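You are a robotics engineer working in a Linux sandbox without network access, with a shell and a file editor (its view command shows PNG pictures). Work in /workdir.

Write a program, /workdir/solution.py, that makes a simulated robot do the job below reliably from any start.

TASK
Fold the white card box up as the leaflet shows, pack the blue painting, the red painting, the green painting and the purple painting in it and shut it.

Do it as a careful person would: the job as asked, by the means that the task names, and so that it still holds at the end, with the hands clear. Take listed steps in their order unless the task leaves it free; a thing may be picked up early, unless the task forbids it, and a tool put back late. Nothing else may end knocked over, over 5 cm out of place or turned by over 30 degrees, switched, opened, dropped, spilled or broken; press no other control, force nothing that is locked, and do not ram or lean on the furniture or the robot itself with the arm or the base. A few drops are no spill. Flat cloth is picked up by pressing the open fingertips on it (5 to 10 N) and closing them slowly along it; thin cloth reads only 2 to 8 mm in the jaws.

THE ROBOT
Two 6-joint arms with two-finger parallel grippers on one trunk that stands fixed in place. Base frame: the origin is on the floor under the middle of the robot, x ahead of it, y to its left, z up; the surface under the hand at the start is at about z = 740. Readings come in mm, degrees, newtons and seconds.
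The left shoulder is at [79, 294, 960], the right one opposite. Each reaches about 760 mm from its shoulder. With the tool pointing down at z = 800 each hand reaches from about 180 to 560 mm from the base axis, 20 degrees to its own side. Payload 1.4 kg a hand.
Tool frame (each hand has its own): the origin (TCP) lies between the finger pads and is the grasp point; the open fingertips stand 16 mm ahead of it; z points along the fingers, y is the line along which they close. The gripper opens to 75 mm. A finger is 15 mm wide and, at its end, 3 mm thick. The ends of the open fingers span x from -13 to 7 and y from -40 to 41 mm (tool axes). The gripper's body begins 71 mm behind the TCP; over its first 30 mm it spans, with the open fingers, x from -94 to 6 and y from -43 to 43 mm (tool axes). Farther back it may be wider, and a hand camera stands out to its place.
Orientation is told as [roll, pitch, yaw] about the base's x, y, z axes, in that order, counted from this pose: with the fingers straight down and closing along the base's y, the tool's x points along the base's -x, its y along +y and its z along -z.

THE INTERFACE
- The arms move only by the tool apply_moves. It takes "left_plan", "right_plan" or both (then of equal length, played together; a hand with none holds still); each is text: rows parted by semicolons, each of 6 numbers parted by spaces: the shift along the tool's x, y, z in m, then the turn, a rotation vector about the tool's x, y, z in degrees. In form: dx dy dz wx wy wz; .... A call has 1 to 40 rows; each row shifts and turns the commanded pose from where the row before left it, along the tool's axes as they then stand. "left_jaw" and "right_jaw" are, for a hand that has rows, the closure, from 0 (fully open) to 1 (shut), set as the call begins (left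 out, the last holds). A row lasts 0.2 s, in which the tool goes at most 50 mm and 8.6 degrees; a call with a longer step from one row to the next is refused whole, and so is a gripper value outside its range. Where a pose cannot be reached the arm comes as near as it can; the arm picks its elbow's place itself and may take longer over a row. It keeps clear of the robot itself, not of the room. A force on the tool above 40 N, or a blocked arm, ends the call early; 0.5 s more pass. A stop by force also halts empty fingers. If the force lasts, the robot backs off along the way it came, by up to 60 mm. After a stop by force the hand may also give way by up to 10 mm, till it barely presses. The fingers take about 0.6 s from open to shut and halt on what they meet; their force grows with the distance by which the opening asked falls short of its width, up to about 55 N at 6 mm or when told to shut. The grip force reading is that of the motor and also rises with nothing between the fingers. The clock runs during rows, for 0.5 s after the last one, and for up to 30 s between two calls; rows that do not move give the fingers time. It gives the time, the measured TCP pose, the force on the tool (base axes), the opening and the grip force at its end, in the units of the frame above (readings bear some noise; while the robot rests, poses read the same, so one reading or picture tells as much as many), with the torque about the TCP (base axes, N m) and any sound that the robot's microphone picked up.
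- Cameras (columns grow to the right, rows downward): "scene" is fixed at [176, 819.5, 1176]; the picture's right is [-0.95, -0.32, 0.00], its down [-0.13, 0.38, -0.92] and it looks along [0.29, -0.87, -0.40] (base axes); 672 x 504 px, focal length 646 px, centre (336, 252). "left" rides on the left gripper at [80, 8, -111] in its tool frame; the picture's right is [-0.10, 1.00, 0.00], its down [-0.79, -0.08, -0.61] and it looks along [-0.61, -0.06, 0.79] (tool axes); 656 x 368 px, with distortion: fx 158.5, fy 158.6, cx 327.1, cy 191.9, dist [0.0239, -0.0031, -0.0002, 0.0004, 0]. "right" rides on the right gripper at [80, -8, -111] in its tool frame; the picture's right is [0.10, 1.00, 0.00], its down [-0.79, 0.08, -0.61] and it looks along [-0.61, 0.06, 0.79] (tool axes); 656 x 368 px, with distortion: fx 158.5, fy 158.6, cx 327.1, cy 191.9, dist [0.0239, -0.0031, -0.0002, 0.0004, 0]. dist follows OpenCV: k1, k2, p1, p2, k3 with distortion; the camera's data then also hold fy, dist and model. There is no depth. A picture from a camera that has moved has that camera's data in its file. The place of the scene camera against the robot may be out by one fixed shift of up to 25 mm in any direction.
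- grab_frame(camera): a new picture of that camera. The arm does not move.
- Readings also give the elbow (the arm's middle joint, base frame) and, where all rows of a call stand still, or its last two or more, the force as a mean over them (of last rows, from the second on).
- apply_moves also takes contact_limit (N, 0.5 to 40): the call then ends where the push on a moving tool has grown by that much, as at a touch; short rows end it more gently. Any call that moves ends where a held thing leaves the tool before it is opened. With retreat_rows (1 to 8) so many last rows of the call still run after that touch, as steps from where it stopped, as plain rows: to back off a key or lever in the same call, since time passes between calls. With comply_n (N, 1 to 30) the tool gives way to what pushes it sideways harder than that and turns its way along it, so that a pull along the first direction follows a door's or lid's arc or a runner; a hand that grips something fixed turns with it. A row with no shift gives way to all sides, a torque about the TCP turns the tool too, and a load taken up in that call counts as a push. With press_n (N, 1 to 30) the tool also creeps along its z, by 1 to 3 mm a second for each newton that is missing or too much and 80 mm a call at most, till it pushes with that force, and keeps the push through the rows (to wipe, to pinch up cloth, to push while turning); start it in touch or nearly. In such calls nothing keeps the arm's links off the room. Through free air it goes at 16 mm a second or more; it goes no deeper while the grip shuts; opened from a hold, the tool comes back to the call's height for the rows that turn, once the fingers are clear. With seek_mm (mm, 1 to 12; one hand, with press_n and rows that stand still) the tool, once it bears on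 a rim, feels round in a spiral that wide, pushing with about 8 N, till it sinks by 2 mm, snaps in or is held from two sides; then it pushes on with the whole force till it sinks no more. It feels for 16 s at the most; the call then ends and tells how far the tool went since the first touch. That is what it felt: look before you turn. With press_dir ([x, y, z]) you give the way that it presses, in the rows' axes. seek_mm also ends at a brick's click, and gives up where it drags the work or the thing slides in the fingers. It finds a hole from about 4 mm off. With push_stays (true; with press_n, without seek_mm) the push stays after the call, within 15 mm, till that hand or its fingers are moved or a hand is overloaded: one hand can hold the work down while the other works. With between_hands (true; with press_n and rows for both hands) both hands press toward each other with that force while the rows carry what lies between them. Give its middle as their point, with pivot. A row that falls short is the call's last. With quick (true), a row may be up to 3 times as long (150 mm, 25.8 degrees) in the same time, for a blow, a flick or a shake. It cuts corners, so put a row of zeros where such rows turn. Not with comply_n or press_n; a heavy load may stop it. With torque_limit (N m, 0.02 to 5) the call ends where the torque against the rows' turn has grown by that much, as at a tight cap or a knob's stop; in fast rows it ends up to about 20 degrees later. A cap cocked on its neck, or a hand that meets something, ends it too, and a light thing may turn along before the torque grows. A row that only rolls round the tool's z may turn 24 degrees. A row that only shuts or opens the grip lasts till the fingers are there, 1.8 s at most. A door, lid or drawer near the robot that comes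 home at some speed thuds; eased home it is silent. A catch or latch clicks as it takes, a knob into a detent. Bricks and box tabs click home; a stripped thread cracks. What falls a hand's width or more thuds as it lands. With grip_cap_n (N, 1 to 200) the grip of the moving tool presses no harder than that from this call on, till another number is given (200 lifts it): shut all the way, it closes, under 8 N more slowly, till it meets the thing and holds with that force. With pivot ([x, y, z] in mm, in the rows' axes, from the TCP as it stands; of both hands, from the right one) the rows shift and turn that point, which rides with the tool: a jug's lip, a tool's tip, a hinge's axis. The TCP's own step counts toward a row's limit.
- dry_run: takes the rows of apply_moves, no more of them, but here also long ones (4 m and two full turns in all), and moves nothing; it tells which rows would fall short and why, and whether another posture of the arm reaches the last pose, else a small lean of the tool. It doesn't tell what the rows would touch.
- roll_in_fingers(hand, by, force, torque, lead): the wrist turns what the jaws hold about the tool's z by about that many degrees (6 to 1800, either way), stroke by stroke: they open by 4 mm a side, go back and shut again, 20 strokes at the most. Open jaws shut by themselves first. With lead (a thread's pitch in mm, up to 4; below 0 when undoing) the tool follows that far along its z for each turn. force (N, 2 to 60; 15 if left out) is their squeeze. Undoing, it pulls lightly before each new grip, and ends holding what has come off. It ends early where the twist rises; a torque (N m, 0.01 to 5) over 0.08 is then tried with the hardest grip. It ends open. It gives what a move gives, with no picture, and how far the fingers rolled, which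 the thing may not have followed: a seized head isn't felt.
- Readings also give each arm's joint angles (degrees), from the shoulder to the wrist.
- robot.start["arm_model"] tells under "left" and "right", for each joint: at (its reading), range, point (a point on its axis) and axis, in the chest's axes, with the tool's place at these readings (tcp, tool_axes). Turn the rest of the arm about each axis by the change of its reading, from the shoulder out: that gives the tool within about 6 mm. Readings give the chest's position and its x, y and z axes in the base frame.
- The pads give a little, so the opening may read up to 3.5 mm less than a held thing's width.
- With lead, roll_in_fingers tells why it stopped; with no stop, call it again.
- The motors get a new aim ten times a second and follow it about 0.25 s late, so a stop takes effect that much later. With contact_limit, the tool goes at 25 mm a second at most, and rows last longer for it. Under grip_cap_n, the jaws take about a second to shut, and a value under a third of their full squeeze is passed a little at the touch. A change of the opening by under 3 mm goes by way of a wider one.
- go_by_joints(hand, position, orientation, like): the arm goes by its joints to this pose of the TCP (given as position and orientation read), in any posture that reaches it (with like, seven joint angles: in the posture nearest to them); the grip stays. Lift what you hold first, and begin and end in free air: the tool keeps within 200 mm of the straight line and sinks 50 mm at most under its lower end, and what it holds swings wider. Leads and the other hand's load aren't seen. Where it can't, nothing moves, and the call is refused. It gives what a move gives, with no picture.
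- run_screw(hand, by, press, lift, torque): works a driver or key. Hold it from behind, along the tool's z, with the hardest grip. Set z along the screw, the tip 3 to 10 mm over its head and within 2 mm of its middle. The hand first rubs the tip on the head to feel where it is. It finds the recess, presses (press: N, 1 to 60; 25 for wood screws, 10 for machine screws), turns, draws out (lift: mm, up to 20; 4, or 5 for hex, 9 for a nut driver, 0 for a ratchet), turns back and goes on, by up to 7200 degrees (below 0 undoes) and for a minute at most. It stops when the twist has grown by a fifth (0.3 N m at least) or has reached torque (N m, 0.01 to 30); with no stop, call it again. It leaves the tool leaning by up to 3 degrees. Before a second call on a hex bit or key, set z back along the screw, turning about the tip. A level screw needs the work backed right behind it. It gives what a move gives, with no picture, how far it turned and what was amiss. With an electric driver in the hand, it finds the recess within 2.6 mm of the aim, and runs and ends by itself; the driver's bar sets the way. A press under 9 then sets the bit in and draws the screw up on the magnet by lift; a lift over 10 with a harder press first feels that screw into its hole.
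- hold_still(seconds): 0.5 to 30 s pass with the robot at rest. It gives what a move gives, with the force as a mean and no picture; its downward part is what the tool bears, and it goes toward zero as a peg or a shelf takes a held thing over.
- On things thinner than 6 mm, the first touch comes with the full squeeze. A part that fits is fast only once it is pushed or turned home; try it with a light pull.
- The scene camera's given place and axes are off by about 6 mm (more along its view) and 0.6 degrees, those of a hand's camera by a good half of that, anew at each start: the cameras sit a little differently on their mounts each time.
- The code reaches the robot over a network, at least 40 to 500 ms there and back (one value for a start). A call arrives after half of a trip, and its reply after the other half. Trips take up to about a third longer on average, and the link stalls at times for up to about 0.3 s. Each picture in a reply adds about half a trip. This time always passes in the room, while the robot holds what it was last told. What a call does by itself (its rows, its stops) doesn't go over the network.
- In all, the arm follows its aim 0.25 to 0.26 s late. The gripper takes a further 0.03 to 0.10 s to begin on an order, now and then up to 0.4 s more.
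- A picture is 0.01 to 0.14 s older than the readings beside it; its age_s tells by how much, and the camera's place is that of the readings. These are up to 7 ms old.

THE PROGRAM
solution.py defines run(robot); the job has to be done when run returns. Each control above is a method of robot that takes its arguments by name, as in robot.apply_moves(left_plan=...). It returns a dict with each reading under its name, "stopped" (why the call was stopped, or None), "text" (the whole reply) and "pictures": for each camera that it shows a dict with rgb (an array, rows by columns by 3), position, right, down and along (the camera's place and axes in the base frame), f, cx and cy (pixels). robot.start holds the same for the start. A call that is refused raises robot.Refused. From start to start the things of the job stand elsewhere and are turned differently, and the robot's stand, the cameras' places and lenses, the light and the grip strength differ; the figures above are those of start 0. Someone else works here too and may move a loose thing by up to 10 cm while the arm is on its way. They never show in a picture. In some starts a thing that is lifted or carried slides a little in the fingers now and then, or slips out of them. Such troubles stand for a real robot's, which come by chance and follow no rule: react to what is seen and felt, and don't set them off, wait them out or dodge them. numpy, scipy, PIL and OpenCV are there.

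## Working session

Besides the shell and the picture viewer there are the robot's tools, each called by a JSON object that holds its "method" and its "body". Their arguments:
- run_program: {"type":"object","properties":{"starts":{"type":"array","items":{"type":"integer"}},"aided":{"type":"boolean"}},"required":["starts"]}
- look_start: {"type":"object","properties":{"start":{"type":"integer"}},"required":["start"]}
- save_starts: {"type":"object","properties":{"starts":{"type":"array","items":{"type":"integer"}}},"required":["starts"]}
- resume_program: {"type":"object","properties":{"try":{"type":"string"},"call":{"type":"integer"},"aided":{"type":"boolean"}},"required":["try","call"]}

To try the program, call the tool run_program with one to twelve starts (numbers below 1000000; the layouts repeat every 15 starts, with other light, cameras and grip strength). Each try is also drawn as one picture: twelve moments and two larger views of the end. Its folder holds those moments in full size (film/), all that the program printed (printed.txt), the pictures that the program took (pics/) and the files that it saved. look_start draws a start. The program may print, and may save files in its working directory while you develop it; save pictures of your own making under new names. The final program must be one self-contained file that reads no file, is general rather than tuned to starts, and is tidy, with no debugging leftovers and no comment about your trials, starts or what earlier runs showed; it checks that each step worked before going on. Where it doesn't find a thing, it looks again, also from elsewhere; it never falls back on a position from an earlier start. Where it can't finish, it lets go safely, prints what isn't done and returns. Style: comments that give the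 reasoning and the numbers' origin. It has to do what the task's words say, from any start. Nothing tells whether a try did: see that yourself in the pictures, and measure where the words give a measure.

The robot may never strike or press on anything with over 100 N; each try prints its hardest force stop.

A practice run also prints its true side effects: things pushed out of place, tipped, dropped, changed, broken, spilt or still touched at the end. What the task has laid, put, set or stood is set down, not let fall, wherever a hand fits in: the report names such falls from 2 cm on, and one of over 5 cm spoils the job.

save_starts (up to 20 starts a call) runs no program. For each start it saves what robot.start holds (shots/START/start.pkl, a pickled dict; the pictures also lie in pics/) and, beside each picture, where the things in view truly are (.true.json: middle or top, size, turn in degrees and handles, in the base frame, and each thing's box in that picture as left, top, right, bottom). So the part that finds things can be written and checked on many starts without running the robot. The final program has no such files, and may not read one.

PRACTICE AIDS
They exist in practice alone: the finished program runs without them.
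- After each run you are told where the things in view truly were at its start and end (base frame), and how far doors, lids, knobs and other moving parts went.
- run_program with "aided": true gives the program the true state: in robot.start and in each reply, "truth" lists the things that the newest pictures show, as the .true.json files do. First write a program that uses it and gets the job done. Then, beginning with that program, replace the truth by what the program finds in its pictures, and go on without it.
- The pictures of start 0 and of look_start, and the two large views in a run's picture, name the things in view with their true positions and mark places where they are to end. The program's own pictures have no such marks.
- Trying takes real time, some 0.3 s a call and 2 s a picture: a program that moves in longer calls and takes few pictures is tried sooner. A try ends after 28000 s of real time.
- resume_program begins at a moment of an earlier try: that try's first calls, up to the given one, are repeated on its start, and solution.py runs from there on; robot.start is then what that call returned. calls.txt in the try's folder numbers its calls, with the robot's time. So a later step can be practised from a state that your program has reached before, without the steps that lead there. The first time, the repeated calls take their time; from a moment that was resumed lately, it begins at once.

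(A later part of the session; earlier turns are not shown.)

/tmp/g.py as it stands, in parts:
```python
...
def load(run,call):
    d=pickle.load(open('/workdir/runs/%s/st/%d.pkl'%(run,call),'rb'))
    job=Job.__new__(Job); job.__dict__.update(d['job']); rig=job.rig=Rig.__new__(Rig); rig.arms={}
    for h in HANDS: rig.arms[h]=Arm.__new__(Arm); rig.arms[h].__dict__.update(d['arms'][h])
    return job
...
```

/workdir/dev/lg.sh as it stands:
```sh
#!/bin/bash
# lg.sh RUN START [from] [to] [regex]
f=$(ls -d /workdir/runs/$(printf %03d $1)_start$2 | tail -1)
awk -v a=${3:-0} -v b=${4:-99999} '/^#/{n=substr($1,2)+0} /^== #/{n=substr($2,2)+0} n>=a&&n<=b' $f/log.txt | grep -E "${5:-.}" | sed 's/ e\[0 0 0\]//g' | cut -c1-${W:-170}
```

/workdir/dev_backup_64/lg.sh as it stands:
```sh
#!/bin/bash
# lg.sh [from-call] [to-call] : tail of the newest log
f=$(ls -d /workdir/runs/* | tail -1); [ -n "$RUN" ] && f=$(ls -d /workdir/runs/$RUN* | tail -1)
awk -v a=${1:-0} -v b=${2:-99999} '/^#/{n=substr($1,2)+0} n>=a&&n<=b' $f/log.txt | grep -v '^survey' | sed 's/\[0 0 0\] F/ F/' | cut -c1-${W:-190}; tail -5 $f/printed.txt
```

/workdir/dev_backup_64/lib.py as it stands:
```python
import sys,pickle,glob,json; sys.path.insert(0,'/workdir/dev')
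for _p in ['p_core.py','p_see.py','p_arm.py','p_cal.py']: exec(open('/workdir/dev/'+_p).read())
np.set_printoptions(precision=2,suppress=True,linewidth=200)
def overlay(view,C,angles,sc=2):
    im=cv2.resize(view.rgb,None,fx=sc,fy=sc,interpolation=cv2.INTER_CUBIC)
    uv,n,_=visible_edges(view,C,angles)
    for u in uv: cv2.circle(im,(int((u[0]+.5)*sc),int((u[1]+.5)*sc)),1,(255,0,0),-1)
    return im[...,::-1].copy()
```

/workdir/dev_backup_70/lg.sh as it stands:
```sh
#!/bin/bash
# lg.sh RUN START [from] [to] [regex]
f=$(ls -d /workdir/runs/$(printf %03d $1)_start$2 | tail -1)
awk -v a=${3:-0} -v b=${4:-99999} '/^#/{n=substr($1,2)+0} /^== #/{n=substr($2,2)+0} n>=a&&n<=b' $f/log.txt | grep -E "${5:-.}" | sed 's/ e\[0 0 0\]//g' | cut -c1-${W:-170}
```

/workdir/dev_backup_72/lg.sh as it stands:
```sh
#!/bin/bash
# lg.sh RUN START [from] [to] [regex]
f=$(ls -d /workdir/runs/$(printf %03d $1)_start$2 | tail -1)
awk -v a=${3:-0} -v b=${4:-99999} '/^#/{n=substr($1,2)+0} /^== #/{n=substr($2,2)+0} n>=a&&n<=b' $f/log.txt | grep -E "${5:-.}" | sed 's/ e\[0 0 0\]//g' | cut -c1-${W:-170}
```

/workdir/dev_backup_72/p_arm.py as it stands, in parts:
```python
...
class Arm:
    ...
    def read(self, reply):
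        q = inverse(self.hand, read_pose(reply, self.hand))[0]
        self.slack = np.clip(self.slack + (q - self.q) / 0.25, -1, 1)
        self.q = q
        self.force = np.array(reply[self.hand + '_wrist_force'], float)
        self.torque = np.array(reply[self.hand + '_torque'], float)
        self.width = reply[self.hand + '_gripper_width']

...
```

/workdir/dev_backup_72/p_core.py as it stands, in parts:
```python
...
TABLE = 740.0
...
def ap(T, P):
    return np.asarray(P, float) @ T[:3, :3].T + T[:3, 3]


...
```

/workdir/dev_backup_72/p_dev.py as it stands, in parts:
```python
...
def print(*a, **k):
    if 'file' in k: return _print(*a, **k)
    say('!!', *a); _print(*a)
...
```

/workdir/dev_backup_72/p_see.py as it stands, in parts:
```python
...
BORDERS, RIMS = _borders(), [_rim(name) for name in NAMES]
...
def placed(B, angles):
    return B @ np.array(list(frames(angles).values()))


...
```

```bash
cd /workdir/dev; grep -v -E '^[0-9]+ [0-9.]+ s (apply_moves|grab_frame|go_by_joints)$' ../runs/072_start19/calls.txt | head -5; W=210 ./lg.sh 72 23 345 440 | grep -v 'PAINT\|hold \|recover [lr]' | cut -c1-190
```

```text
#345 crease_roll r[-5 -63 64] e[2 8 4] F[-2 -3 1] w16 earR=89 earL=89 inner=4 top=4 front=87
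#346 crease_roll r[-5 -69 38] e[1 3 3] F[-2 -3 1] w16 earR=88 earL=88 inner=2 top=3 front=81
#347 crease_roll r[-6 -110 7] e[1 3 0] F[-1 -3 16] w19 earR=86 earL=85 inner=11 top=90 front=-0
#348 crease_roll r[-8 -123 76] e[-1 0 -2] F[0 1 -1] w40 inner=1 top=45 front=14
#350 LOOK 341 0.85 d0.8 0.9s move 1.5 err [-4.2 2.2] 0.5 front=14(14) top=45(45)
== #350 t616 cpu45 roll_front
#351 roll_front r[-10 -166 76] e[-2 2 -1] F[-2 0 1] w40 
#352 roll_front r[-9 -167 32] e[-1 1 1] F[0 1 0] w40 
#353 roll_front r[-10 -118 51] e[-2 4 0] F[0 -2 0] w39 top=57 front=41
#354 roll_front r[-8 -88 56] e[0 9 -1] F[-1 -2 0] w39 inner=3 top=64 front=65
#355 roll_front r[-8 -65 55] e[0 8 -2] F[-3 -2 2] w39 earR=88 earL=88 front=82
#356 roll_front r[-7 -56 49] e[1 5 -3] F[1 -3 3] w39 earR=96 earL=92 inner=5 top=68 front=88
#357 roll_front r[-8 -51 39] e[0 3 -5] F[-2 -2 3] w40 earR=99 earL=97 sideL=88 inner=8 top=80 front=91 sideR=87
#358 roll_front r[-8 -52 32] e[0 1 -3] F[0 -2 6] w40 earR=96 earL=96 sideL=90 inner=12 top=93 sideR=91
!! Trying again, as INJECTED.
== #358 t633 cpu45 recover
#364 LOOK 405 0.90 d0.9 2.2s move 36.7 err [-4.4 3.2] -0.0 front=50(51) inner?=8(1)
#367 LOOK 315 0.72 d1.0 1.2s move 0.9 err [-5.3 3.2] -0.0 front=49(51) inner?=74(1)
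#372 LOOK 253 0.65 d1.1 1.1s move 2.1 err [-4.4 1.4] 0.0 front=122(51) inner=138(1)
== #374 t661 cpu50 carry:385,-50,5
#375 carry:385,-5 l[-94 -1 66] e[0 -1 -4] F[1 0 1] w36 r[-118 -359 179] e[-1 0 0] F[2 0 0] w74 
#377 LOOK 153 0.55 d1.3 0.9s move 1.9 err [-4.4 3.3] -0.0 front?=121(51) inner?=138(1)
#378 carry:385,-5 l[-6 89 110] e[-2 0 -4] F[2 -2 0] w75 r[-37 -100 114] e[-2 1 -1] F[0 0 0] w74 
#380 LOOK 318 0.60 d0.9 1.1s move 1.1 err [-4.9 2.3] 0.1 front?=127(51) inner?=139(1)
#381 carry:385,-5 l[-91 0 68] e[1 0 -1] F[1 0 1] w36 r[-116 -359 183] e[1 -1 3] F[0 1 0] w74 
#382 carry:385,-5 l[-92 -2 19] e[1 -1 0] F[-1 0 0] w36 
#383 carry:385,-5 l[-92 -1 18] e[1 0 -2] F[0 0 1] w2 earL=85 sideL=86
#384 carry:385,-5 l[-91 -38 23] e[2 1 -2] F[-1 3 0] w2 sideL=84 box(390 -49 745 y5 t2)
#385 carry:385,-5 l[-94 -1 20] e[2 1 -1] F[0 0 1] w30 box(390 -49 742 y5 t0)
#386 carry:385,-5 l[-97 0 65] e[2 1 -5] F[0 0 0] w30 
#388 LOOK 157 0.62 d1.2 1.1s move 5.1 err [-6. 3.2] 0.3 front=122(50) inner?=138(1)
== #388 t687 cpu54 reseat_front
#389 reseat_front r[-8 -60 80] e[-1 1 -1] F[0 0 0] w30 l[-2 49 66] e[-1 0 0] F[0 0 -1] w0 
#391 LOOK 325 0.75 d0.9 1.1s move 1.4 err [-5.7 2.5] 0.5 front?=123(50) inner?=138(1)
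#392 reseat_front l[1 53 8] e[1 2 -1] F[-1 1 1] w0 
#393 reseat_front l[1 54 6] e[1 3 -1] F[-1 1 22] w0 
#394 reseat_front r[-10 -59 38] e[-1 0 3] F[0 0 2] w30 top=52 front=46
#395 reseat_front r[-11 -51 3] e[-3 4 -2] F[-1 0 4] w30 top=50 front=44
#396 reseat_front r[-10 -59 4] e[0 5 -2] F[2 1 -1] w0 
#397 reseat_front r[-7 -63 25] e[2 2 9] F[-1 0 -1] w0 
#398 reseat_front r[-11 -67 3] e[-3 -2 -1] F[-1 1 20] w0 
#399 reseat_front r[-5 -64 28] e[3 1 9] F[0 1 -1] w0 
#400 reseat_front r[-11 -67 3] e[-3 -2 -1] F[-1 -1 21] w0 
#401 reseat_front r[-5 -64 30] e[3 1 9] F[0 0 0] w0 
#402 reseat_front r[-12 -67 3] e[-4 -2 -1] F[2 0 21] w0 
#403 reseat_front r[-5 -64 34] e[4 1 9] F[0 0 -1] w0 
#404 reseat_front r[-11 -67 3] e[-3 -2 -1] F[1 1 20] w0 
#405 reseat_front r[-4 -64 34] e[5 1 10] F[1 -1 -1] w0 
#406 reseat_front r[-11 -67 3] e[-3 -2 0] F[0 0 20] w0 front=43
#407 reseat_front r[-10 -66 58] e[-1 1 -1] F[-1 -1 -1] w22 front=40
#408 reseat_front r[-21 -76 4] e[-13 -10 -43] F[1 -1 7] w4 front=4
#409 reseat_front r[-9 -66 73] e[0 -1 -2] F[0 0 -2] w4 front=20
#410 reseat_front l[0 52 22] e[0 1 -3] F[2 0 -1] w0 
#411 reseat_front l[1 51 74] e[1 0 -2] F[1 0 -2] w0 
#413 LOOK 386 0.89 d0.9 1.2s move 0.5 err [-5.5 3. ] 0.5 front=19(20) inner?=9(1)
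#414 reseat_front r[-42 -138 114] e[1 0 -1] F[1 0 0] w75 
#415 reseat_front l[1 48 115] e[2 1 0] F[-1 1 -1] w75 
#417 LOOK 419 0.87 d0.9 1.2s move 0.9 err [-5.9 2.4] 0.4 front=20(20) inner=7(1)
== #417 t762 cpu60 roll_front
#418 roll_front r[-7 -159 86] e[1 -1 1] F[-1 1 0] w40 l[0 53 63] e[1 4 -3] F[-2 1 0] w0 
#420 LOOK 437 0.91 d0.8 0.1s move 1.6 err [-5.6 3.7] 0.5 inner=8(1)
#421 roll_front l[2 52 9] e[2 3 0] F[0 0 2] w0 
#422 roll_front l[1 52 6] e[1 3 0] F[-1 1 21] w0 
#423 roll_front r[-9 -160 41] e[0 0 1] F[-1 0 1] w40 
#424 roll_front r[-9 -116 54] e[-1 4 3] F[1 -1 -1] w40 top=58 front=44
#425 roll_front r[-8 -89 59] e[1 7 2] F[-2 -2 -1] w40 top=64 front=65
#426 roll_front r[-7 -64 56] e[1 9 0] F[0 -1 1] w40 earR=87 earL=88 inner=3 top=70 front=77
#427 roll_front r[-7 -59 52] e[2 3 0] F[2 -2 5] w40 earR=90 inner=5 top=73 front=81
#428 roll_front r[-7 -55 52] e[2 0 7] F[-1 -4 10] w40 earR=95 earL=92 top=70 front=86
#429 roll_front r[-6 -50 50] e[2 4 15] F[-2 -3 14] w40 earR=101 earL=99 front=90
#430 roll_front r[-6 -50 49] e[3 5 16] F[-1 -3 18] w39 earR=103 earL=100 front=91 sideR=85
#431 roll_front r[-6 -50 48] e[3 6 17] F[1 0 24] w39 earR=102 earL=99 sideL=86 inner=6 top=74 front=90
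#432 roll_front r[-7 -65 43] e[1 -9 11] F[2 -3 27] w39 earR=88 earL=88 sideL=90 inner=10 top=98 front=69 sideR=90
#433 roll_front r[-7 -63 42] e[2 -7 17] F[0 -6 22] w32 earR=96 earL=96 sideL=91 inner=34 top=81 front=74 sideR=91
!! Trying again, as the inner wall does not go down.
== #433 t793 cpu62 recover
#439 LOOK 441 0.81 d0.9 2.0s move 14.3 err [-4.8 3.3] 0.3 front=49(48) top=45(52) inner?=125(14)
```

```bash
cd /workdir/dev; cat > /tmp/oth.py <<'E'
import pickle,glob,sys,numpy as np
for d in sorted(glob.glob('/workdir/runs/%s_start%s'%(sys.argv[1],sys.argv[2]))):
    last={}
    for f in sorted(glob.glob(d+'/snap_*.pkl')):
        s=pickle.load(open(f,'rb'))
        for k,t in s['truth'].items():
            if 'painting' in k or 'now' in t or k=='white card box' or 'centre' not in t: continue
            v=np.r_[t['centre'],t.get('yaw',0)]
            if k not in last:
                last[k]=v
                if len(sys.argv)>3: print(d[-7:],'   ',k,v.round(0),t.get('size'))
            elif np.abs(v-last[k]).max()>0.8: print(d[-7:],f[-7:-4],s['tag'],k,last[k].round(1),'->',v.round(1)); last[k]=v
E
python3 /tmp/oth.py 072 21 v; python3 /tmp/oth.py 072 '*'; W=120 ./lg.sh 72 21 30 100 '==|PAINT'
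```

```text
start21     gold roller [376. 479. 761.  37.] [26.0, 26.0, 144.0]
start21     silver roller [441. 490. 761.   8.] [26.0, 26.0, 122.0]
start21     roller rest [446. 490. 746. -90.] [120.0, 200.0, 12.0]
start21     hand wheel [514. 490. 769. 180.] [42.0, 40.0, 22.0]
start21     yellow divider [ 539. -675.  785.  -90.] [88.0, 2.0, 79.0]
start21     red divider [ 497. -675.  785.  -90.] [66.0, 2.0, 79.0]
start21     blue divider [ 455. -675.  785.  -90.] [95.0, 2.0, 79.0]
start21     divider rack [ 456. -675.  751.  -90.] [60.0, 210.0, 22.0]
start21 023 calibrate yellow divider [ 539. -675.  785.  -90.] -> [ 373. -675.  785.  -90.]
start21 023 calibrate red divider [ 497. -675.  785.  -90.] -> [ 415. -675.  785.  -90.]
start21 080 shift_painti gold roller [376. 479. 761.  37.] -> [377. 484. 761.  31.]
start21 080 shift_painti silver roller [441. 490. 761.   8.] -> [441. 491. 761.  -1.]
start21 080 shift_painti roller rest [446. 490. 746. -90.] -> [446. 491. 746. -91.]
start21 091 shift_painti hand wheel [514. 490. 769. 180.] -> [514. 490. 769. 179.]
start21 573 shift_painti yellow divider [ 373. -675.  785.  -90.] -> [ 539. -675.  785.  -90.]
start21 573 shift_painti red divider [ 415. -675.  785.  -90.] -> [ 497. -675.  785.  -90.]
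start21 589 shift_painti yellow divider [ 539. -675.  785.  -90.] -> [ 373. -675.  785.  -90.]
start21 600 shift_painti gold roller [377. 484. 761.  31.] -> [378. 483. 761. 179.]
start21 600 shift_painti silver roller [441. 491. 761.  -1.] -> [441. 491. 761. 176.]
start21 600 shift_painti roller rest [446. 491. 746. -91.] -> [447. 491. 746. -91.]
start21 600 shift_painti hand wheel [514. 490. 769. 179.] -> [515. 490. 769. 179.]
start21 604 shift_painti red divider [ 497. -675.  785.  -90.] -> [ 415. -675.  785.  -90.]
start15 020 calibrate yellow divider [ 323. -575.  785.  -90.] -> [ 489. -575.  785.  -90.]
start15 035 calibrate yellow divider [ 489. -575.  785.  -90.] -> [ 323. -575.  785.  -90.]
start15 074 shift_painti yellow divider [ 323. -575.  785.  -90.] -> [ 489. -575.  785.  -90.]
start15 085 shift_painti yellow divider [ 489. -575.  785.  -90.] -> [ 323. -575.  785.  -90.]
start15 085 shift_painti red divider [ 447. -575.  785.  -90.] -> [ 365. -575.  785.  -90.]
start15 583 shift_painti yellow divider [ 323. -575.  785.  -90.] -> [ 489. -575.  785.  -90.]
start15 587 shift_painti red divider [ 365. -575.  785.  -90.] -> [ 447. -575.  785.  -90.]
start15 605 shift_painti red divider [ 447. -575.  785.  -90.] -> [ 365. -575.  785.  -90.]
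start15 620 shift_painti yellow divider [ 489. -575.  785.  -90.] -> [ 323. -575.  785.  -90.]
start17 020 calibrate red divider [ 365. -625.  785.  -90.] -> [ 447. -625.  785.  -90.]
start17 069 shift_painti red divider [ 447. -625.  785.  -90.] -> [ 365. -625.  785.  -90.]
start17 080 shift_painti red divider [ 365. -625.  785.  -90.] -> [ 447. -625.  785.  -90.]
start17 093 shift_painti yellow divider [ 323. -625.  785.  -90.] -> [ 489. -625.  785.  -90.]
start17 095 shift_painti yellow divider [ 489. -625.  785.  -90.] -> [ 323. -625.  785.  -90.]
start17 095 shift_painti red divider [ 447. -625.  785.  -90.] -> [ 365. -625.  785.  -90.]
start17 105 shift_painti red divider [ 365. -625.  785.  -90.] -> [ 447. -625.  785.  -90.]
start17 626 shift_painti red divider [ 447. -625.  785.  -90.] -> [ 365. -625.  785.  -90.]
start17 660 shift_painti yellow divider [ 323. -625.  785.  -90.] -> [ 489. -625.  785.  -90.]
start17 660 shift_painti red divider [ 365. -625.  785.  -90.] -> [ 447. -625.  785.  -90.]
start19 005 calibrate yellow divider [ 539. -525.  785.  -90.] -> [ 373. -525.  785.  -90.]
start19 020 calibrate yellow divider [ 373. -525.  785.  -90.] -> [ 539. -525.  785.  -90.]
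start19 035 calibrate yellow divider [ 539. -525.  785.  -90.] -> [ 373. -525.  785.  -90.]
start19 041 shift_painti red divider [ 497. -525.  785.  -90.] -> [ 415. -525.  785.  -90.]
start19 050 shift_painti red divider [ 415. -525.  785.  -90.] -> [ 497. -525.  785.  -90.]
start19 052 shift_painti red divider [ 497. -525.  785.  -90.] -> [ 415. -525.  785.  -90.]
start19 075 shift_painti yellow divider [ 373. -525.  785.  -90.] -> [ 539. -525.  785.  -90.]
start19 075 shift_painti red divider [ 415. -525.  785.  -90.] -> [ 497. -525.  785.  -90.]
start19 093 shift_painti yellow divider [ 539. -525.  785.  -90.] -> [ 373. -525.  785.  -90.]
start19 093 shift_painti red divider [ 497. -525.  785.  -90.] -> [ 415. -525.  785.  -90.]
start19 585 shift_painti yellow divider [ 373. -525.  785.  -90.] -> [ 539. -525.  785.  -90.]
start19 585 shift_painti red divider [ 415. -525.  785.  -90.] -> [ 497. -525.  785.  -90.]
start19 632 shift_painti red divider [ 497. -525.  785.  -90.] -> [ 415. -525.  785.  -90.]
start20 009 calibrate red divider [ 447. -525.  785.  -90.] -> [ 365. -525.  785.  -90.]
start20 020 calibrate yellow divider [ 323. -525.  785.  -90.] -> [ 489. -525.  785.  -90.]
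start20 020 calibrate red divider [ 365. -525.  785.  -90.] -> [ 447. -525.  785.  -90.]
start20 035 calibrate yellow divider [ 489. -525.  785.  -90.] -> [ 323. -525.  785.  -90.]
start20 035 calibrate red divider [ 447. -525.  785.  -90.] -> [ 365. -525.  785.  -90.]
start20 041 shift_painti red divider [ 365. -525.  785.  -90.] -> [ 447. -525.  785.  -90.]
start20 076 shift_painti yellow divider [ 323. -525.  785.  -90.] -> [ 489. -525.  785.  -90.]
start20 091 shift_painti yellow divider [ 489. -525.  785.  -90.] -> [ 323. -525.  785.  -90.]
start20 091 shift_painti red divider [ 447. -525.  785.  -90.] -> [ 365. -525.  785.  -90.]
start21 023 calibrate yellow divider [ 539. -675.  785.  -90.] -> [ 373. -675.  785.  -90.]
start21 023 calibrate red divider [ 497. -675.  785.  -90.] -> [ 415. -675.  785.  -90.]
start21 080 shift_painti gold roller [376. 479. 761.  37.] -> [377. 484. 761.  31.]
start21 080 shift_painti silver roller [441. 490. 761.   8.] -> [441. 491. 761.  -1.]
start21 080 shift_painti roller rest [446. 490. 746. -90.] -> [446. 491. 746. -91.]
start21 091 shift_painti hand wheel [514. 490. 769. 180.] -> [514. 490. 769. 179.]
start21 573 shift_painti yellow divider [ 373. -675.  785.  -90.] -> [ 539. -675.  785.  -90.]
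start21 573 shift_painti red divider [ 415. -675.  785.  -90.] -> [ 497. -675.  785.  -90.]
start21 589 shift_painti yellow divider [ 539. -675.  785.  -90.] -> [ 373. -675.  785.  -90.]
start21 600 shift_painti gold roller [377. 484. 761.  31.] -> [378. 483. 761. 179.]
start21 600 shift_painti silver roller [441. 491. 761.  -1.] -> [441. 491. 761. 176.]
start21 600 shift_painti roller rest [446. 491. 746. -91.] -> [447. 491. 746. -91.]
start21 600 shift_painti hand wheel [514. 490. 769. 179.] -> [515. 490. 769. 179.]
start21 604 shift_painti red divider [ 497. -675.  785.  -90.] -> [ 415. -675.  785.  -90.]
start22 020 calibrate red divider [ 415. -575.  785.  -90.] -> [ 497. -575.  785.  -90.]
start22 035 calibrate red divider [ 497. -575.  785.  -90.] -> [ 415. -575.  785.  -90.]
start22 067 shift_painti yellow divider [ 373. -575.  785.  -90.] -> [ 539. -575.  785.  -90.]
start22 067 shift_painti red divider [ 415. -575.  785.  -90.] -> [ 497. -575.  785.  -90.]
start22 080 shift_painti red divider [ 497. -575.  785.  -90.] -> [ 415. -575.  785.  -90.]
start22 082 shift_painti yellow divider [ 539. -575.  785.  -90.] -> [ 373. -575.  785.  -90.]
start22 092 shift_painti red divider [ 415. -575.  785.  -90.] -> [ 497. -575.  785.  -90.]
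start22 569 shift_painti yellow divider [ 373. -575.  785.  -90.] -> [ 539. -575.  785.  -90.]
start22 569 shift_painti red divider [ 497. -575.  785.  -90.] -> [ 415. -575.  785.  -90.]
start22 584 shift_painti red divider [ 415. -575.  785.  -90.] -> [ 497. -575.  785.  -90.]
start22 600 shift_painti red divider [ 497. -575.  785.  -90.] -> [ 415. -575.  785.  -90.]
start23 020 calibrate yellow divider [ 373. -525.  785.  -90.] -> [ 539. -525.  785.  -90.]
start23 035 calibrate yellow divider [ 539. -525.  785.  -90.] -> [ 373. -525.  785.  -90.]
start23 043 calibrate red divider [ 497. -525.  785.  -90.] -> [ 415. -525.  785.  -90.]
start23 071 shift_painti yellow divider [ 373. -525.  785.  -90.] -> [ 539. -525.  785.  -90.]
start23 071 shift_painti red divider [ 415. -525.  785.  -90.] -> [ 497. -525.  785.  -90.]
start23 082 shift_painti yellow divider [ 539. -525.  785.  -90.] -> [ 373. -525.  785.  -90.]
start23 082 shift_painti red divider [ 497. -525.  785.  -90.] -> [ 415. -525.  785.  -90.]
start24 046 shift_painti yellow divider [ 423. -625.  785.  -90.] -> [ 589. -625.  785.  -90.]
start24 046 shift_painti red divider [ 465. -625.  785.  -90.] -> [ 547. -625.  785.  -90.]
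start24 059 shift_painti yellow divider [ 589. -625.  785.  -90.] -> [ 423. -625.  785.  -90.]
start24 068 shift_painti red divider [ 547. -625.  785.  -90.] -> [ 465. -625.  785.  -90.]
start24 079 shift_painti yellow divider [ 423. -625.  785.  -90.] -> [ 589. -625.  785.  -90.]
start24 081 shift_painti yellow divider [ 589. -625.  785.  -90.] -> [ 423. -625.  785.  -90.]
start24 627 shift_painti yellow divider [ 423. -625.  785.  -90.] -> [ 589. -625.  785.  -90.]
start24 627 shift_painti red divider [ 465. -625.  785.  -90.] -> [ 547. -625.  785.  -90.]
start25 020 calibrate red divider [ 415. -575.  785.  -90.] -> [ 497. -575.  785.  -90.]
start25 035 calibrate yellow divider [ 373. -575.  785.  -90.] -> [ 539. -575.  785.  -90.]
start25 046 shift_painti yellow divider [ 539. -575.  785.  -90.] -> [ 373. -575.  785.  -90.]
start25 046 shift_painti red divider [ 497. -575.  785.  -90.] -> [ 415. -575.  785.  -90.]
start25 072 shift_painti yellow divider [ 373. -575.  785.  -90.] -> [ 539. -575.  785.  -90.]
start25 072 shift_painti red divider [ 415. -575.  785.  -90.] -> [ 497. -575.  785.  -90.]
start25 083 shift_painti red divider [ 497. -575.  785.  -90.] -> [ 415. -575.  785.  -90.]
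start25 085 shift_painti yellow divider [ 539. -575.  785.  -90.] -> [ 373. -575.  785.  -90.]
start25 589 shift_painti red divider [ 415. -575.  785.  -90.] -> [ 497. -575.  785.  -90.]
start25 608 shift_painti yellow divider [ 373. -575.  785.  -90.] -> [ 539. -575.  785.  -90.]
start25 624 shift_painti yellow divider [ 539. -575.  785.  -90.] -> [ 373. -575.  785.  -90.]
start25 639 shift_painti yellow divider [ 373. -575.  785.  -90.] -> [ 539. -575.  785.  -90.]
start25 639 shift_painti red divider [ 497. -575.  785.  -90.] -> [ 415. -575.  785.  -90.]
start26 020 calibrate yellow divider [ 373. -525.  785.  -90.] -> [ 539. -525.  785.  -90.]
start26 041 calibrate yellow divider [ 539. -525.  785.  -90.] -> [ 373. -525.  785.  -90.]
start26 041 calibrate red divider [ 497. -525.  785.  -90.] -> [ 415. -525.  785.  -90.]
start26 069 shift_painti yellow divider [ 373. -525.  785.  -90.] -> [ 539. -525.  785.  -90.]
start26 069 shift_painti red divider [ 415. -525.  785.  -90.] -> [ 497. -525.  785.  -90.]
start26 080 shift_painti yellow divider [ 539. -525.  785.  -90.] -> [ 373. -525.  785.  -90.]
start26 080 shift_painti red divider [ 497. -525.  785.  -90.] -> [ 415. -525.  785.  -90.]
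start26 585 shift_painti yellow divider [ 373. -525.  785.  -90.] -> [ 539. -525.  785.  -90.]
start26 585 shift_painti red divider [ 415. -525.  785.  -90.] -> [ 497. -525.  785.  -90.]
start26 604 shift_painti yellow divider [ 539. -525.  785.  -90.] -> [ 373. -525.  785.  -90.]
start26 604 shift_painti red divider [ 497. -525.  785.  -90.] -> [ 415. -525.  785.  -90.]
start26 638 shift_painti red divider [ 415. -525.  785.  -90.] -> [ 497. -525.  785.  -90.]
start26 640 shift_painti yellow divider [ 373. -525.  785.  -90.] -> [ 539. -525.  785.  -90.]
start28 020 calibrate yellow divider [ 323. -625.  785.  -90.] -> [ 489. -625.  785.  -90.]
start28 035 calibrate yellow divider [ 489. -625.  785.  -90.] -> [ 323. -625.  785.  -90.]
start28 050 shift_painti yellow divider [ 323. -625.  785.  -90.] -> [ 489. -625.  785.  -90.]
start28 061 shift_painti yellow divider [ 489. -625.  785.  -90.] -> [ 323. -625.  785.  -90.]
start28 061 shift_painti red divider [ 447. -625.  785.  -90.] -> [ 365. -625.  785.  -90.]
start28 076 shift_painti red divider [ 365. -625.  785.  -90.] -> [ 447. -625.  785.  -90.]
start28 078 shift_painti red divider [ 447. -625.  785.  -90.] -> [ 365. -625.  785.  -90.]
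start28 087 shift_painti red divider [ 365. -625.  785.  -90.] -> [ 447. -625.  785.  -90.]
start28 605 shift_painti yellow divider [ 323. -625.  785.  -90.] -> [ 489. -625.  785.  -90.]
start28 621 shift_painti yellow divider [ 489. -625.  785.  -90.] -> [ 323. -625.  785.  -90.]
start28 636 shift_painti red divider [ 447. -625.  785.  -90.] -> [ 365. -625.  785.  -90.]
start29 020 calibrate yellow divider [ 323. -575.  785.  -90.] -> [ 489. -575.  785.  -90.]
start29 041 shift_painti yellow divider [ 489. -575.  785.  -90.] -> [ 323. -575.  785.  -90.]
start29 076 shift_painti yellow divider [ 323. -575.  785.  -90.] -> [ 489. -575.  785.  -90.]
start29 087 shift_painti yellow divider [ 489. -575.  785.  -90.] -> [ 323. -575.  785.  -90.]
start29 087 shift_painti red divider [ 447. -575.  785.  -90.] -> [ 365. -575.  785.  -90.]
start29 591 shift_painti red divider [ 365. -575.  785.  -90.] -> [ 447. -575.  785.  -90.]
start29 606 shift_painti yellow divider [ 323. -575.  785.  -90.] -> [ 489. -575.  785.  -90.]
start29 625 shift_painti yellow divider [ 489. -575.  785.  -90.] -> [ 323. -575.  785.  -90.]
start29 641 shift_painti red divider [ 447. -575.  785.  -90.] -> [ 365. -575.  785.  -90.]
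== DONE find_box #40
#42 PAINT purple 0.45 [561 -320 740] -48 err [3. -12.] 0
#42 PAINT green 0.70 [311 198 740] 100 err [6. -6.] -6
#42 PAINT red 0.53 [338 -292 740] -24 err [0. -4.] -1
#42 PAINT red 0.61 [338 -294 740] -26 err [0. -6.] -3
#45 PAINT blue 0.57 [441 190 740] -6 err [7. -8.] 0
#45 PAINT blue 0.72 [440 192 740] -6 err [6. -6.] 0
#45 PAINT purple 0.73 [558 -317 740] 128 err [0. -9.] -4
#45 PAINT purple 0.75 [558 -316 740] -48 err [0. -8.] 0
== #45 t88 cpu9 shift_painting:purple
#47 PAINT purple 0.84 [559 -317 740] -48 err [1. -9.] 0
#57 PAINT purple 0.83 [405 -375 740] 0 err [1. -7.] -1
== #57 t113 cpu10 shift_painting:red
#59 PAINT red 0.68 [340 -294 740] -24 err [2. -6.] -1
#69 PAINT red 0.67 [517 -375 740] 2 err [0. -8.] 1
== #69 t135 cpu11 shift_painting:green
#71 PAINT green 0.75 [311 198 740] -74 err [6. -6.] 0
#80 PAINT green 0.74 [377 376 740] 0 err [8. -6.] -1
== #80 t159 cpu11 shift_painting:blue
#82 PAINT blue 0.81 [443 191 740] -6 err [9. -7.] 0
#91 PAINT blue 0.80 [485 375 740] 0 err [8. -6.] 0
== DONE make_room #91
== #91 t179 cpu12 drag:400,0,-90
== #100 t198 cpu14 crack:sideR
```

```bash
cd /workdir/dev; cat lib.py | head -20; cat > /tmp/sw.py <<'E'
import sys; sys.path.insert(0,'/workdir/dev')
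from lib import *
import pickle,glob
# true swept outline of the card (low parts) over recent runs, after make_room and before packing
ymax={};ymin={}
for d in sorted(glob.glob('/workdir/runs/07[012]_start*')):
    L=open(d+'/log.txt').read()
    import re
    m=re.search(r'== DONE raise_sides #(\d+)',L)
    if not m: continue
    a=int(m[1]); e=re.search(r'== DONE crease_back #(\d+)',L); e=int(e[1]) if e else 0
    for f in sorted(glob.glob(d+'/snap_*.pkl')):
        c=int(f[-7:-4])
        if c<a or c>e: continue
        s=pickle.load(open(f,'rb'))
        if s['B'] is None: continue
        P=np.vstack([ap(T,r) for T,r in zip(placed(s['B'],s['est']),RIMS)]); P=P[P[:,2]<TABLE+25]
        for x,y,_ in P:
            k=int(x//25*25); ymax[k]=max(ymax.get(k,-999),y); ymin[k]=min(ymin.get(k,999),y)
for k in sorted(ymax): print(k,round(ymin[k]),round(ymax[k]))
E
python3 /tmp/sw.py; for s in 0 1 2 3 4 5 6 7 8 9 10 11 12 13 14; do python3 - <<E
import json,glob
out={}
for f in glob.glob('/workdir/shots/$s/pics/*.true.json')+glob.glob('/workdir/shots/$s/*.true.json'):
    d=json.load(open(f)); d=d if isinstance(d,list) else d.get('things',d)
    for t in d:
        if 'painting' in t['name'] or 'roller' in t['name'] or 'rack' in t['name']: out[t['name'].replace(' painting','')]=[round(v) for v in t['centre'][:2]]
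print($s,out)
E
done
```

```text
import sys,pickle,glob,json,time,os; sys.path.insert(0,'/workdir/dev')
for _p in ['p_core.py','p_see.py','p_arm.py','p_cal.py']+['p_paint.py']*os.path.exists('/workdir/dev/p_paint.py'): exec(compile(open('/workdir/dev/'+_p).read(),_p,'exec'))
np.set_printoptions(precision=1,suppress=True,linewidth=200)
ALL=np.ones(len(NAMES),bool)
def overlay(view,B,angles,pose=None,sc=2):
    im=cv2.resize(np.clip(view.rgb,0,255).astype(np.uint8),None,fx=sc,fy=sc,interpolation=cv2.INTER_CUBIC)
    k,P,uv,n,kind=visible_edges(view,view.pose if pose is None else pose,placed(B,angles),ALL)
    if len(k):
        e=edge_steps(view,uv,n,kind,1)[1].max(1)
        for u,v,c in zip(uv,e,kind): cv2.circle(im,(int((u[0]+.5)*sc),int((u[1]+.5)*sc)),2,[(0,200,0),(0,255,255),(0,80,255)][c] if v>0.07 else (255,0,0),-1)
    return im[...,::-1].copy()
def sheet(ims,cols,sc=1):
    ims=[cv2.resize(i,None,fx=sc,fy=sc,interpolation=cv2.INTER_AREA) for i in ims]
    H=max(i.shape[0] for i in ims);W=max(i.shape[1] for i in ims)
    S=np.zeros((H*((len(ims)+cols-1)//cols),W*cols,3),np.uint8)
    for k,im in enumerate(ims): S[k//cols*H:k//cols*H+im.shape[0],k%cols*W:k%cols*W+im.shape[1]]=im
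    cv2.imwrite('/tmp/a.png',S)
_T={}
def tints(start):
    if start not in _T: _T[start]={c:View(p).tint for c,p in pickle.load(open('/workdir/shots/%d/start.pkl'%start,'rb'))['pictures'].items()}
150 -71 70
175 -76 77
200 -154 124
225 -155 209
250 -178 231
275 -176 268
300 -222 271
325 -277 272
350 -275 274
375 -274 277
400 -262 278
425 -255 280
450 -245 291
475 -241 311
500 -237 321
525 -221 307
550 -213 308
575 -192 314
600 -186 293
625 -164 262
650 -153 244
675 -119 206
700 -82 198
725 -49 161
750 74 92
0 {'blue': [256, 295], 'red': [271, -252], 'green': [384, 279], 'purple': [421, -230]}
1 {'blue': [317, 265], 'red': [397, -142], 'green': [434, 270], 'purple': [292, -118], 'divider rack': [456, -525]}
2 {'blue': [284, 289], 'red': [556, -216], 'green': [424, 185], 'purple': [401, -311]}
3 {'blue': [394, 340], 'red': [424, -153], 'green': [486, 383], 'purple': [565, -125]}
4 {'blue': [628, 266], 'red': [329, -209], 'green': [352, 265], 'purple': [478, -201], 'divider rack': [456, -525]}
5 {'blue': [330, 240], 'red': [273, -139], 'green': [559, 318], 'purple': [463, -183]}
6 {'blue': [434, 198], 'red': [338, -288], 'green': [305, 204], 'purple': [558, -308]}
7 {'blue': [491, 309], 'red': [422, -237], 'green': [634, 142], 'purple': [321, -185]}
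8 {'blue': [616, 289], 'red': [475, -248], 'green': [414, 404], 'purple': [424, -136]}
9 {'blue': [395, 325], 'red': [350, -296], 'green': [451, 218], 'purple': [579, -347]}
10 {'blue': [331, 164], 'red': [345, -243], 'green': [403, 275], 'purple': [489, -228]}
11 {'blue': [480, 423], 'red': [381, -156], 'green': [660, 245], 'purple': [558, -181]}
12 {'blue': [384, 156], 'red': [397, -256], 'green': [569, 176], 'purple': [515, -259]}
13 {'blue': [413, 195], 'red': [397, -276], 'green': [638, 208], 'purple': [588, -276]}
14 {'blue': [395, 281], 'red': [284, -218], 'green': [282, 236], 'purple': [444, -189]}
```

```bash
cd /workdir/dev; W=230 ./lg.sh 72 26 300 318 | grep -v PAINT; echo; W=170 ./lg.sh 72 26 604 624 | grep -v 'recover [lr]'; for s in 17 19; do n=$(grep -B3 'not in the fingers' ../runs/072_start$s/log.txt | grep -o '^#[0-9]*' | tail -1 | tr -d '#'); W=170 ./lg.sh 72 $s $((n-4)) $((n+12)) | grep -v 'recover [lr]'; done
```

```text
#301 LOOK 325 0.86 d0.8 0.1s move 1.0 err [2.1 -2.7] -0.1
#302 heave:front r[44 -89 7] e[-1 -2 -2] F[1 0 0] w0 
#303 heave:front r[43 -90 4] e[-2 -4 -1] F[0 0 22] w0 
#304 heave:front l[-94 19 20] F[0 0 1] w36 
#305 heave:front l[-95 19 18] e[-1 -1 -1] F[-1 -1 2] w16 
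#306 heave:front l[-94 -11 62] e[0 -6 -3] F[2 2 -3] w2 front=18 sideL=87 back=-1 box(404 85 763 y-52 t18)
#307 heave:front l[-91 6 42] e[1 -8 7] F[-3 -4 5] w2 front=-0 sideL=91 back=0 box(406 87 741 y-52 t0)
#308 heave:front r[44 -84 25] e[-1 3 0] F[0 0 -1] w0 front=2
#309 heave:front r[45 -84 76] e[0 3 1] F[0 -1 -1] w0 
#310 heave:front l[-90 6 41] e[3 -13 21] F[-2 -2 11] w2 
#311 heave:front l[-92 3 41] F[-1 0 0] w30 sideL=90 box(404 85 742 y-52 t0)
 TEXT #311 ["left hand out of reach, approached as far as the arm can: row 1 (row 1: the arm can't take that pose from this posture; short by 0.0 mm and 4.0 degrees)"]
!! Trying again, as a place is out of reach.
== #311 t556 cpu38 recover
#312 recover l[-91 19 18] e[1 16 -23] F[-1 -1 0] w44 r[44 -83 77] e[-1 1 0] F[0 -1 0] w14 
#313 recover l[-92 20 27] e[1 17 -25] F[1 0 -1] w44 r[44 -83 88] e[-1 1 0] F[1 0 -1] w14 
#314 recover l[-96 26 93] e[1 17 -26] F[0 -1 -2] w44 
#315 recover r[51 -93 118] e[1 1 1] F[0 0 -1] w14 
#317 LOOK 423 0.85 d0.8 0.1s move 4.2 err [1.4 -3. ] -0.4

#604 PAINT red 0.58 [474 -376 740] 2 err [-2. -4.] 2
#605 shift_painti r[372 59 25] e[-1 0 0] F[1 1 1] w72 
#606 shift_painti r[371 58 5] e[-1 0 0] F[0 1 1] w72 
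#607 shift_painti r[371 58 3] e[-1 -1 -2] F[0 -1 1] w46 
#608 shift_painti r[371 58 30] e[-2 0 -1] F[0 0 0] w46 red(476 -372 776 y1 t0)
#609 shift_painti r[150 0 31] e[1 -2 -1] F[-1 2 -1] w46 red(419 -151 776 y-2 t1)
#610 shift_painti r[149 4 58] e[-1 2 0] F[0 1 -2] w46 red(423 -149 804 y-2 t0)
#611 shift_painti r[32 1 58] e[0 -1 -1] F[2 -2 0] w46 red(422 -33 798 y-1 t0)
#612 shift_painti r[31 2 20] F[1 -1 1] w20 red(421 -34 751 y-1 t0)
 TEXT #612 ['stopped in row 9 (right hand): the held thing left the tool; the commanded pose is now the measured one']
!! Trying again, as stopped in row 9 (right hand): the held thing left the tool; the commanded pose is now the measured one.
== #612 t1106 cpu79 recover
#618 LOOK 219 0.76 d1.2 0.9s move 1.3 err [2.9 -2.5] -0.7
#620 PAINT red 0.76 [425 -37 740] -2 err [4. -3.] -1
#620 PAINT red 0.74 [423 -37 743] -4 err [2. -3.] -3
#620 PAINT green 0.59 [372 375 740] 0 err [4. -1.] -1
#620 PAINT green 0.94 [370 377 740] 0 err [2. 1.] -1
#620 PAINT purple 0.68 [367 -357 740] 6 err [-4. 15.] 6
#620 PAINT purple 0.92 [369 -377 740] 0 err [-2. -5.] 0
== #620 t1111 cpu81 shift_painting:red
#621 shift_painti r[32 2 65] e[0 0 1] F[0 -1 0] w62 l[-381 -137 179] e[1 -2 -2] F[0 1 1] w74 
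#624 PAINT red 0.66 [423 -37 743] 176 err [2. -3.] -3
#44 shift_painti r[249 -1 23] e[0 1 0] F[0 0 2] w72 purple(448 -332 748 y-21 t0)
#45 shift_painti r[250 -2 23] F[0 1 -1] w72 
#46 shift_painti r[251 -4 2] e[0 -2 -1] F[-1 -1 1] w72 
#47 shift_painti r[251 -4 1] e[0 -2 -2] F[0 1 3] w44 
#48 shift_painti r[251 -3 28] e[1 -1 -1] F[0 3 0] w16 purple(453 -328 748 y-28 t0)
!! Trying again, as the purple painting is not in the fingers.
== #48 t76 cpu9 recover
#54 LOOK 373 0.96 d1.1 0.1s move 1.4 err [-9.7 2.5] 0.6
#56 PAINT blue 0.76 [274 290 740] 130 err [-10. 1.] 1
#56 PAINT green 0.46 [413 184 740] 108 err [-11. -1.] 0
#56 PAINT red 0.57 [552 -214 740] -18 err [-4. 2.] 0
#56 PAINT purple 0.71 [444 -323 740] -38 err [-9. 5.] -10
#56 PAINT purple 0.76 [447 -326 740] -28 err [-6. 2.] 0
== #56 t81 cpu9 shift_painting:purple
#57 shift_painti r[271 51 60] e[-1 1 1] F[0 -1 0] w72 l[-443 -62 179] e[0 1 -2] F[0 0 1] w75 
#58 PAINT purple 0.86 [446 -326 740] -28 err [-7. 2.] 0
#59 shift_painti r[271 48 23] e[0 -1 0] F[0 -1 1] w72 
#60 shift_painti r[272 46 2] e[1 -2 -1] F[0 -1 1] w72 
#79 shift_painti r[239 86 21] e[0 -1 -2] F[-1 -1 0] w72 
#80 shift_painti r[239 87 22] e[2 1 0] F[-1 3 -1] w72 
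#81 shift_painti r[238 87 22] e[-1 0 0] F[-1 1 0] w72 
#82 shift_painti r[240 84 2] e[1 -3 -2] F[0 0 1] w72 
#83 shift_painti r[240 85 1] e[1 -2 -2] F[0 2 2] w0 
!! Trying again, as the purple painting is not in the fingers.
== #83 t153 cpu11 recover
#89 LOOK 354 0.88 d1.2 0.1s move 1.3 err [-5.5 1.7] 0.4
#91 PAINT purple 0.54 [466 -264 740] 8 err [-5. 8.] -1
#91 PAINT purple 0.78 [470 -270 740] 10 err [-1. 2.] 1
#91 PAINT red 0.30 [370 -372 740] 8 err [-4. 4.] 8
#91 PAINT red 0.82 [372 -375 740] 0 err [-2. 1.] 0
#91 PAINT blue 0.76 [363 371 740] 0 err [-5. 0.] 1
== #91 t159 cpu12 shift_painting:purple
#92 shift_painti r[309 101 60] e[0 2 1] F[-1 1 0] w72 l[-275 -240 181] e[0 0 1] F[0 0 0] w74 
#93 PAINT purple 0.86 [470 -270 740] 10 err [-1. 2.] 1
#94 shift_painti r[310 99 24] e[0 0 1] F[-1 0 0] w72 
#95 shift_painti r[310 99 4] e[0 1 1] F[-1 0 1] w72 
```

```bash
cd /workdir/dev; cat t_look.py | head -40; grep -H -E 'LOOK.*inner' ../runs/07[012]_start*/log.txt | grep -v 'top=4[0-9](4' | sed 's/..\/runs\///; s/\/log.txt//' | awk '{$2="";$7="";$8="";$9="";$10="";$11="";$12="";print}' | cut -c1-120 | head -70
```

```text
from lib import *
import re
# replays looks with the true angles as the expectation; prints share and pose error by stage
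run=int(sys.argv[1]); every=int(sys.argv[2]); rows=[]
for D in sorted(glob.glob('/workdir/runs/%03d_*'%run)):
    log=open(D+'/log.txt').read(); errs=[]
    cs=[int(c) for c in re.findall(r'#(\d+) LOOK',log)]
    for i,c in enumerate(cs):
        try: ds=[snap(D+'/snap_%03d.pkl'%k) for k in (c-1,c)] if (i%every==0 or i>len(cs)-25) else None
        except Exception: continue
        if not ds: continue
        d=ds[1]; a={**dict.fromkeys(CREASES,0.0),**d['ang']}; b=d['truth']['white card box']
        stage=0 if a['front']<85 or a['inner']<90 else 1 if a['back']<20 else 2 if a['lid']<80 else 3
        if stage<1 or (stage<2 and i%every): stage or errs or errs.append((0,1,1,1,*(d["B"][:2,3]-b["centre"][:2]),wrap(yaw_of(d["B"])-b["yaw"]),0)); continue
        if np.linalg.norm(d['B'][:2,3]-b['centre'][:2])>25: continue
        hid=('front','top','inner','sideR','sideL','earR','earL') if stage else ()
        f=track([x['view'] for x in ds],d['B'],a,(),hid)
        e=np.r_[f.B[:2,3]-b['centre'][:2],wrap(yaw_of(f.B)-b['yaw'])]
        ae=[abs(f.angles[n]-a[n]) for n in CREASES if f.shows(n,a[n])]
        errs.append((stage,f.share,f.found,f.doubt,*e,max(ae,default=0)))
    errs=np.array(errs); errs[:,4:7]-=np.median(errs[errs[:,0]==0][:,4:7],0); rows+=list(errs)
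rows=np.array(rows)
for s in range(4):
    r=rows[rows[:,0]==s]; e=np.linalg.norm(r[:,4:6],axis=1)
    print(s,len(r),'share',np.round(np.percentile(r[:,1],[0,10,50])*100),'found',np.percentile(r[:,2],[0,10,50]),'pos',np.percentile(e,[50,90,100]),'yaw',np.percentile(np.abs(r[:,6]),[50,90,100]),'ang',np.percentile(r[:,7],[50,90,100]))
070_start0:#412  390 0.79 d0.9 1.1s       front?=53(51) top?=86(46) inner?=96(8)
070_start0:#416  328 0.74 d0.9 0.1s       front?=51(51) top?=85(46) inner?=95(8)
070_start0:#421  260 0.66 d1.0 0.9s       front?=111(51) top?=85(46) inner?=96(8)
070_start0:#426  330 0.71 d1.1 0.1s       front?=57(51) top?=85(46) inner?=96(8)
070_start0:#431  240 0.52 d1.1 1.0s       front=86(51) top=82(46) inner=98(8) sideR=88(80) sideL?=89(77)
070_start0:#434  240 0.54 d0.9 0.9s       1.1 front?=91(51) top=82(46) inner=98(8) sideR=89(80) sideL?=89(77)
070_start0:#439  173 0.50 d1.1 0.8s       front?=93(51) top?=82(46) inner?=98(8) sideR=89(80) sideL=89(77)
070_start0:#444  289 0.56 d1.0 1.0s       front?=86(51) top?=82(46) inner?=98(8) sideR=89(80) sideL=89(77)
070_start0:#448  281 0.56 d1.0 1.0s       front?=89(51) top?=82(46) inner?=98(8) sideR=89(80) sideL=89(77)
070_start0:#451  242 0.54 d0.9 0.9s       front?=91(51) top=82(46) inner=98(8) sideR=89(80) sideL?=89(77)
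070_start0:#456  185 0.54 d1.1 0.8s       front?=92(51) top=82(46) inner=98(8) sideR=89(80) sideL=89(77)
070_start0:#461  280 0.55 d1.1 1.0s       1.0 front?=89(51) top?=82(46) inner?=98(8) sideR=89(80) sideL=89(77)
070_start1:#372  378 0.79 d0.8 0.9s       0.5 front?=53(51) top=87(48) inner=96(15)
070_start1:#377  320 0.73 d1.0 0.8s       front=125(51) top=86(48) inner?=96(15)
070_start1:#382  273 0.63 d0.9 1.0s       0.1 front=89(51) top=82(48) inner=98(15) sideR=89(80) sideL=89(79)
070_start1:#389  235 0.52 d1.0 1.0s       front?=92(50) top?=82(48) inner?=98(15) sideR=89(81) sideL=89(79)
070_start1:#392  223 0.53 d0.9 1.0s       front=90(50) top?=82(48) inner?=98(15) sideR=89(81) sideL?=89(79)
070_start1:#397  196 0.50 d1.0 0.9s       front?=89(50) top?=82(48) inner?=98(15) sideR=89(81) sideL?=89(79)
070_start1:#400  217 0.54 d1.0 0.9s       front=92(50) top?=82(48) inner?=98(15) sideR?=89(81) sideL?=89(79)
070_start1:#404  208 0.53 d1.0 0.9s       front=91(50) top?=82(48) inner?=98(15) sideR?=89(81) sideL=89(79)
070_start1:#407  215 0.52 d0.9 0.8s       front=90(50) top?=82(48) inner?=98(15) sideR=89(81) sideL?=89(79)
070_start1:#412  196 0.49 d1.0 0.9s       front?=88(50) top?=82(48) inner?=98(15) sideR=89(81) sideL?=89(79)
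070_start1:#415  211 0.53 d1.0 0.9s       front=90(50) top?=82(48) inner?=98(15) sideR?=89(81) sideL?=89(79)
070_start3:#338  377 0.75 d0.9 1.2s       top=82(90) inner=98(89)
070_start3:#345  367 0.76 d0.9 1.2s       top=82(90) inner=98(89)
070_start3:#348  374 0.85 d0.9 0.1s       top=82(90) inner=98(89)
070_start3:#355  323 0.81 d1.0 0.0s       top=82(90) inner=98(89)
070_start3:#358  165 0.99 d0.9 0.0s       top?=82(90) inner?=98(89)
070_start3:#374  166 0.97 d0.9 0.0s       top?=82(90) inner?=98(89)
070_start3:#377  178 0.96 d0.9 0.0s       top?=82(90) inner?=98(89)
070_start3:#393  185 0.94 d0.9 0.0s       top?=82(90) inner?=98(89)
070_start3:#396  206 0.90 d0.9 0.0s       top?=82(90) inner?=98(89)
070_start3:#416  209 0.84 d0.9 0.1s       0.2 top?=82(90) inner?=98(89) wingR=98(98)
070_start3:#419  304 0.75 d0.8 0.9s       top=82(90) inner=97(89)
070_start3:#435  320 0.77 d0.8 0.9s       top=82(90) inner=97(89) wingL=8(8)
070_start3:#438  199 0.96 d1.0 0.0s       top?=82(90) inner?=97(89)
070_start3:#446  167 0.77 d1.0 0.8s       top?=82(90) inner?=97(89) wingR=97(83)
070_start3:#451  186 0.90 d0.9 0.8s       top?=82(90) inner?=97(89) wingR=90(83)
070_start3:#459  187 0.78 d1.0 0.8s       top?=82(90) inner?=97(89)
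070_start3:#464  177 0.90 d0.9 0.0s       top?=82(90) inner?=97(89)
070_start3:#472  177 0.84 d1.0 0.0s       top?=82(90) inner?=97(89)
070_start3:#477  207 0.89 d0.9 0.0s       -0.6 top?=82(90) inner?=97(89)
070_start3:#489  203 0.85 d0.9 0.1s       top?=82(90) inner?=97(89) wingR=79(78)
070_start3:#492  211 0.89 d0.9 0.1s       top?=82(90) inner?=97(89)
070_start3:#503  201 0.85 d0.9 0.2s       top?=82(90) inner?=97(89) wingR=79(78)
070_start4:#355  344 0.73 d0.8 0.9s       front?=59(52) top?=86(48) inner?=96(4)
070_start4:#358  318 0.68 d1.0 0.9s       front?=52(52) top=87(48) inner?=97(4)
070_start4:#363  243 0.66 d1.1 0.8s       0.6 front=50(52) top?=87(48) inner?=95(4)
070_start4:#367  255 0.80 d1.0 1.0s       front=50(52) inner?=9(4)
070_start4:#372  326 0.71 d0.9 1.7s       front=50(52) inner?=12(4)
070_start4:#377  270 0.84 d1.0 0.9s       front=49(52) inner?=15(4)
070_start4:#382  342 0.78 d1.0 1.0s       front=52(52) inner?=8(4)
070_start4:#385  303 0.78 d0.9 0.0s       inner?=10(4)
070_start5:#401  301 0.76 d1.0 0.9s       inner=98(92)
070_start5:#408  270 0.83 d1.1 0.1s       inner=98(92)
070_start5:#411  176 0.96 d0.9 0.0s       inner?=98(92)
070_start5:#427  178 0.96 d0.9 0.0s       inner?=98(92)
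070_start5:#430  176 0.95 d0.9 0.0s       inner?=98(92)
070_start5:#446  175 0.95 d0.9 0.0s       inner?=98(92)
070_start5:#449  198 0.83 d0.9 0.0s       -1.1 inner?=98(92)
070_start5:#470  194 0.85 d0.9 0.1s       inner?=98(92) wingR=62(63)
070_start5:#473  192 0.83 d0.9 0.0s       inner?=98(92)
070_start5:#487  209 0.83 d0.9 0.1s       inner?=98(92) wingR=96(97)
070_start7:#354  337 0.76 d0.8 0.1s       front?=53(52) top?=85(48) inner?=95(64)
070_start7:#358  299 0.65 d1.0 0.1s       front?=51(52) top?=85(48) inner?=95(64)
070_start7:#363  231 0.68 d1.0 0.1s       front?=51(52) top?=85(48) inner?=95(64)
070_start7:#368  369 0.72 d1.0 0.1s       front?=52(52) top?=85(48) inner?=96(64)
070_start7:#371  238 0.61 d1.1 0.8s       front?=91(52) top?=82(48) inner?=98(64) sideL=89(81)
070_start7:#378  164 0.47 d1.3 0.9s       front=89(52) top=82(48) inner=98(64) sideL?=89(80)
070_start7:#381  278 0.55 d1.0 0.9s       front?=96(52) top?=82(48) inner?=98(64) sideL=89(80)
```

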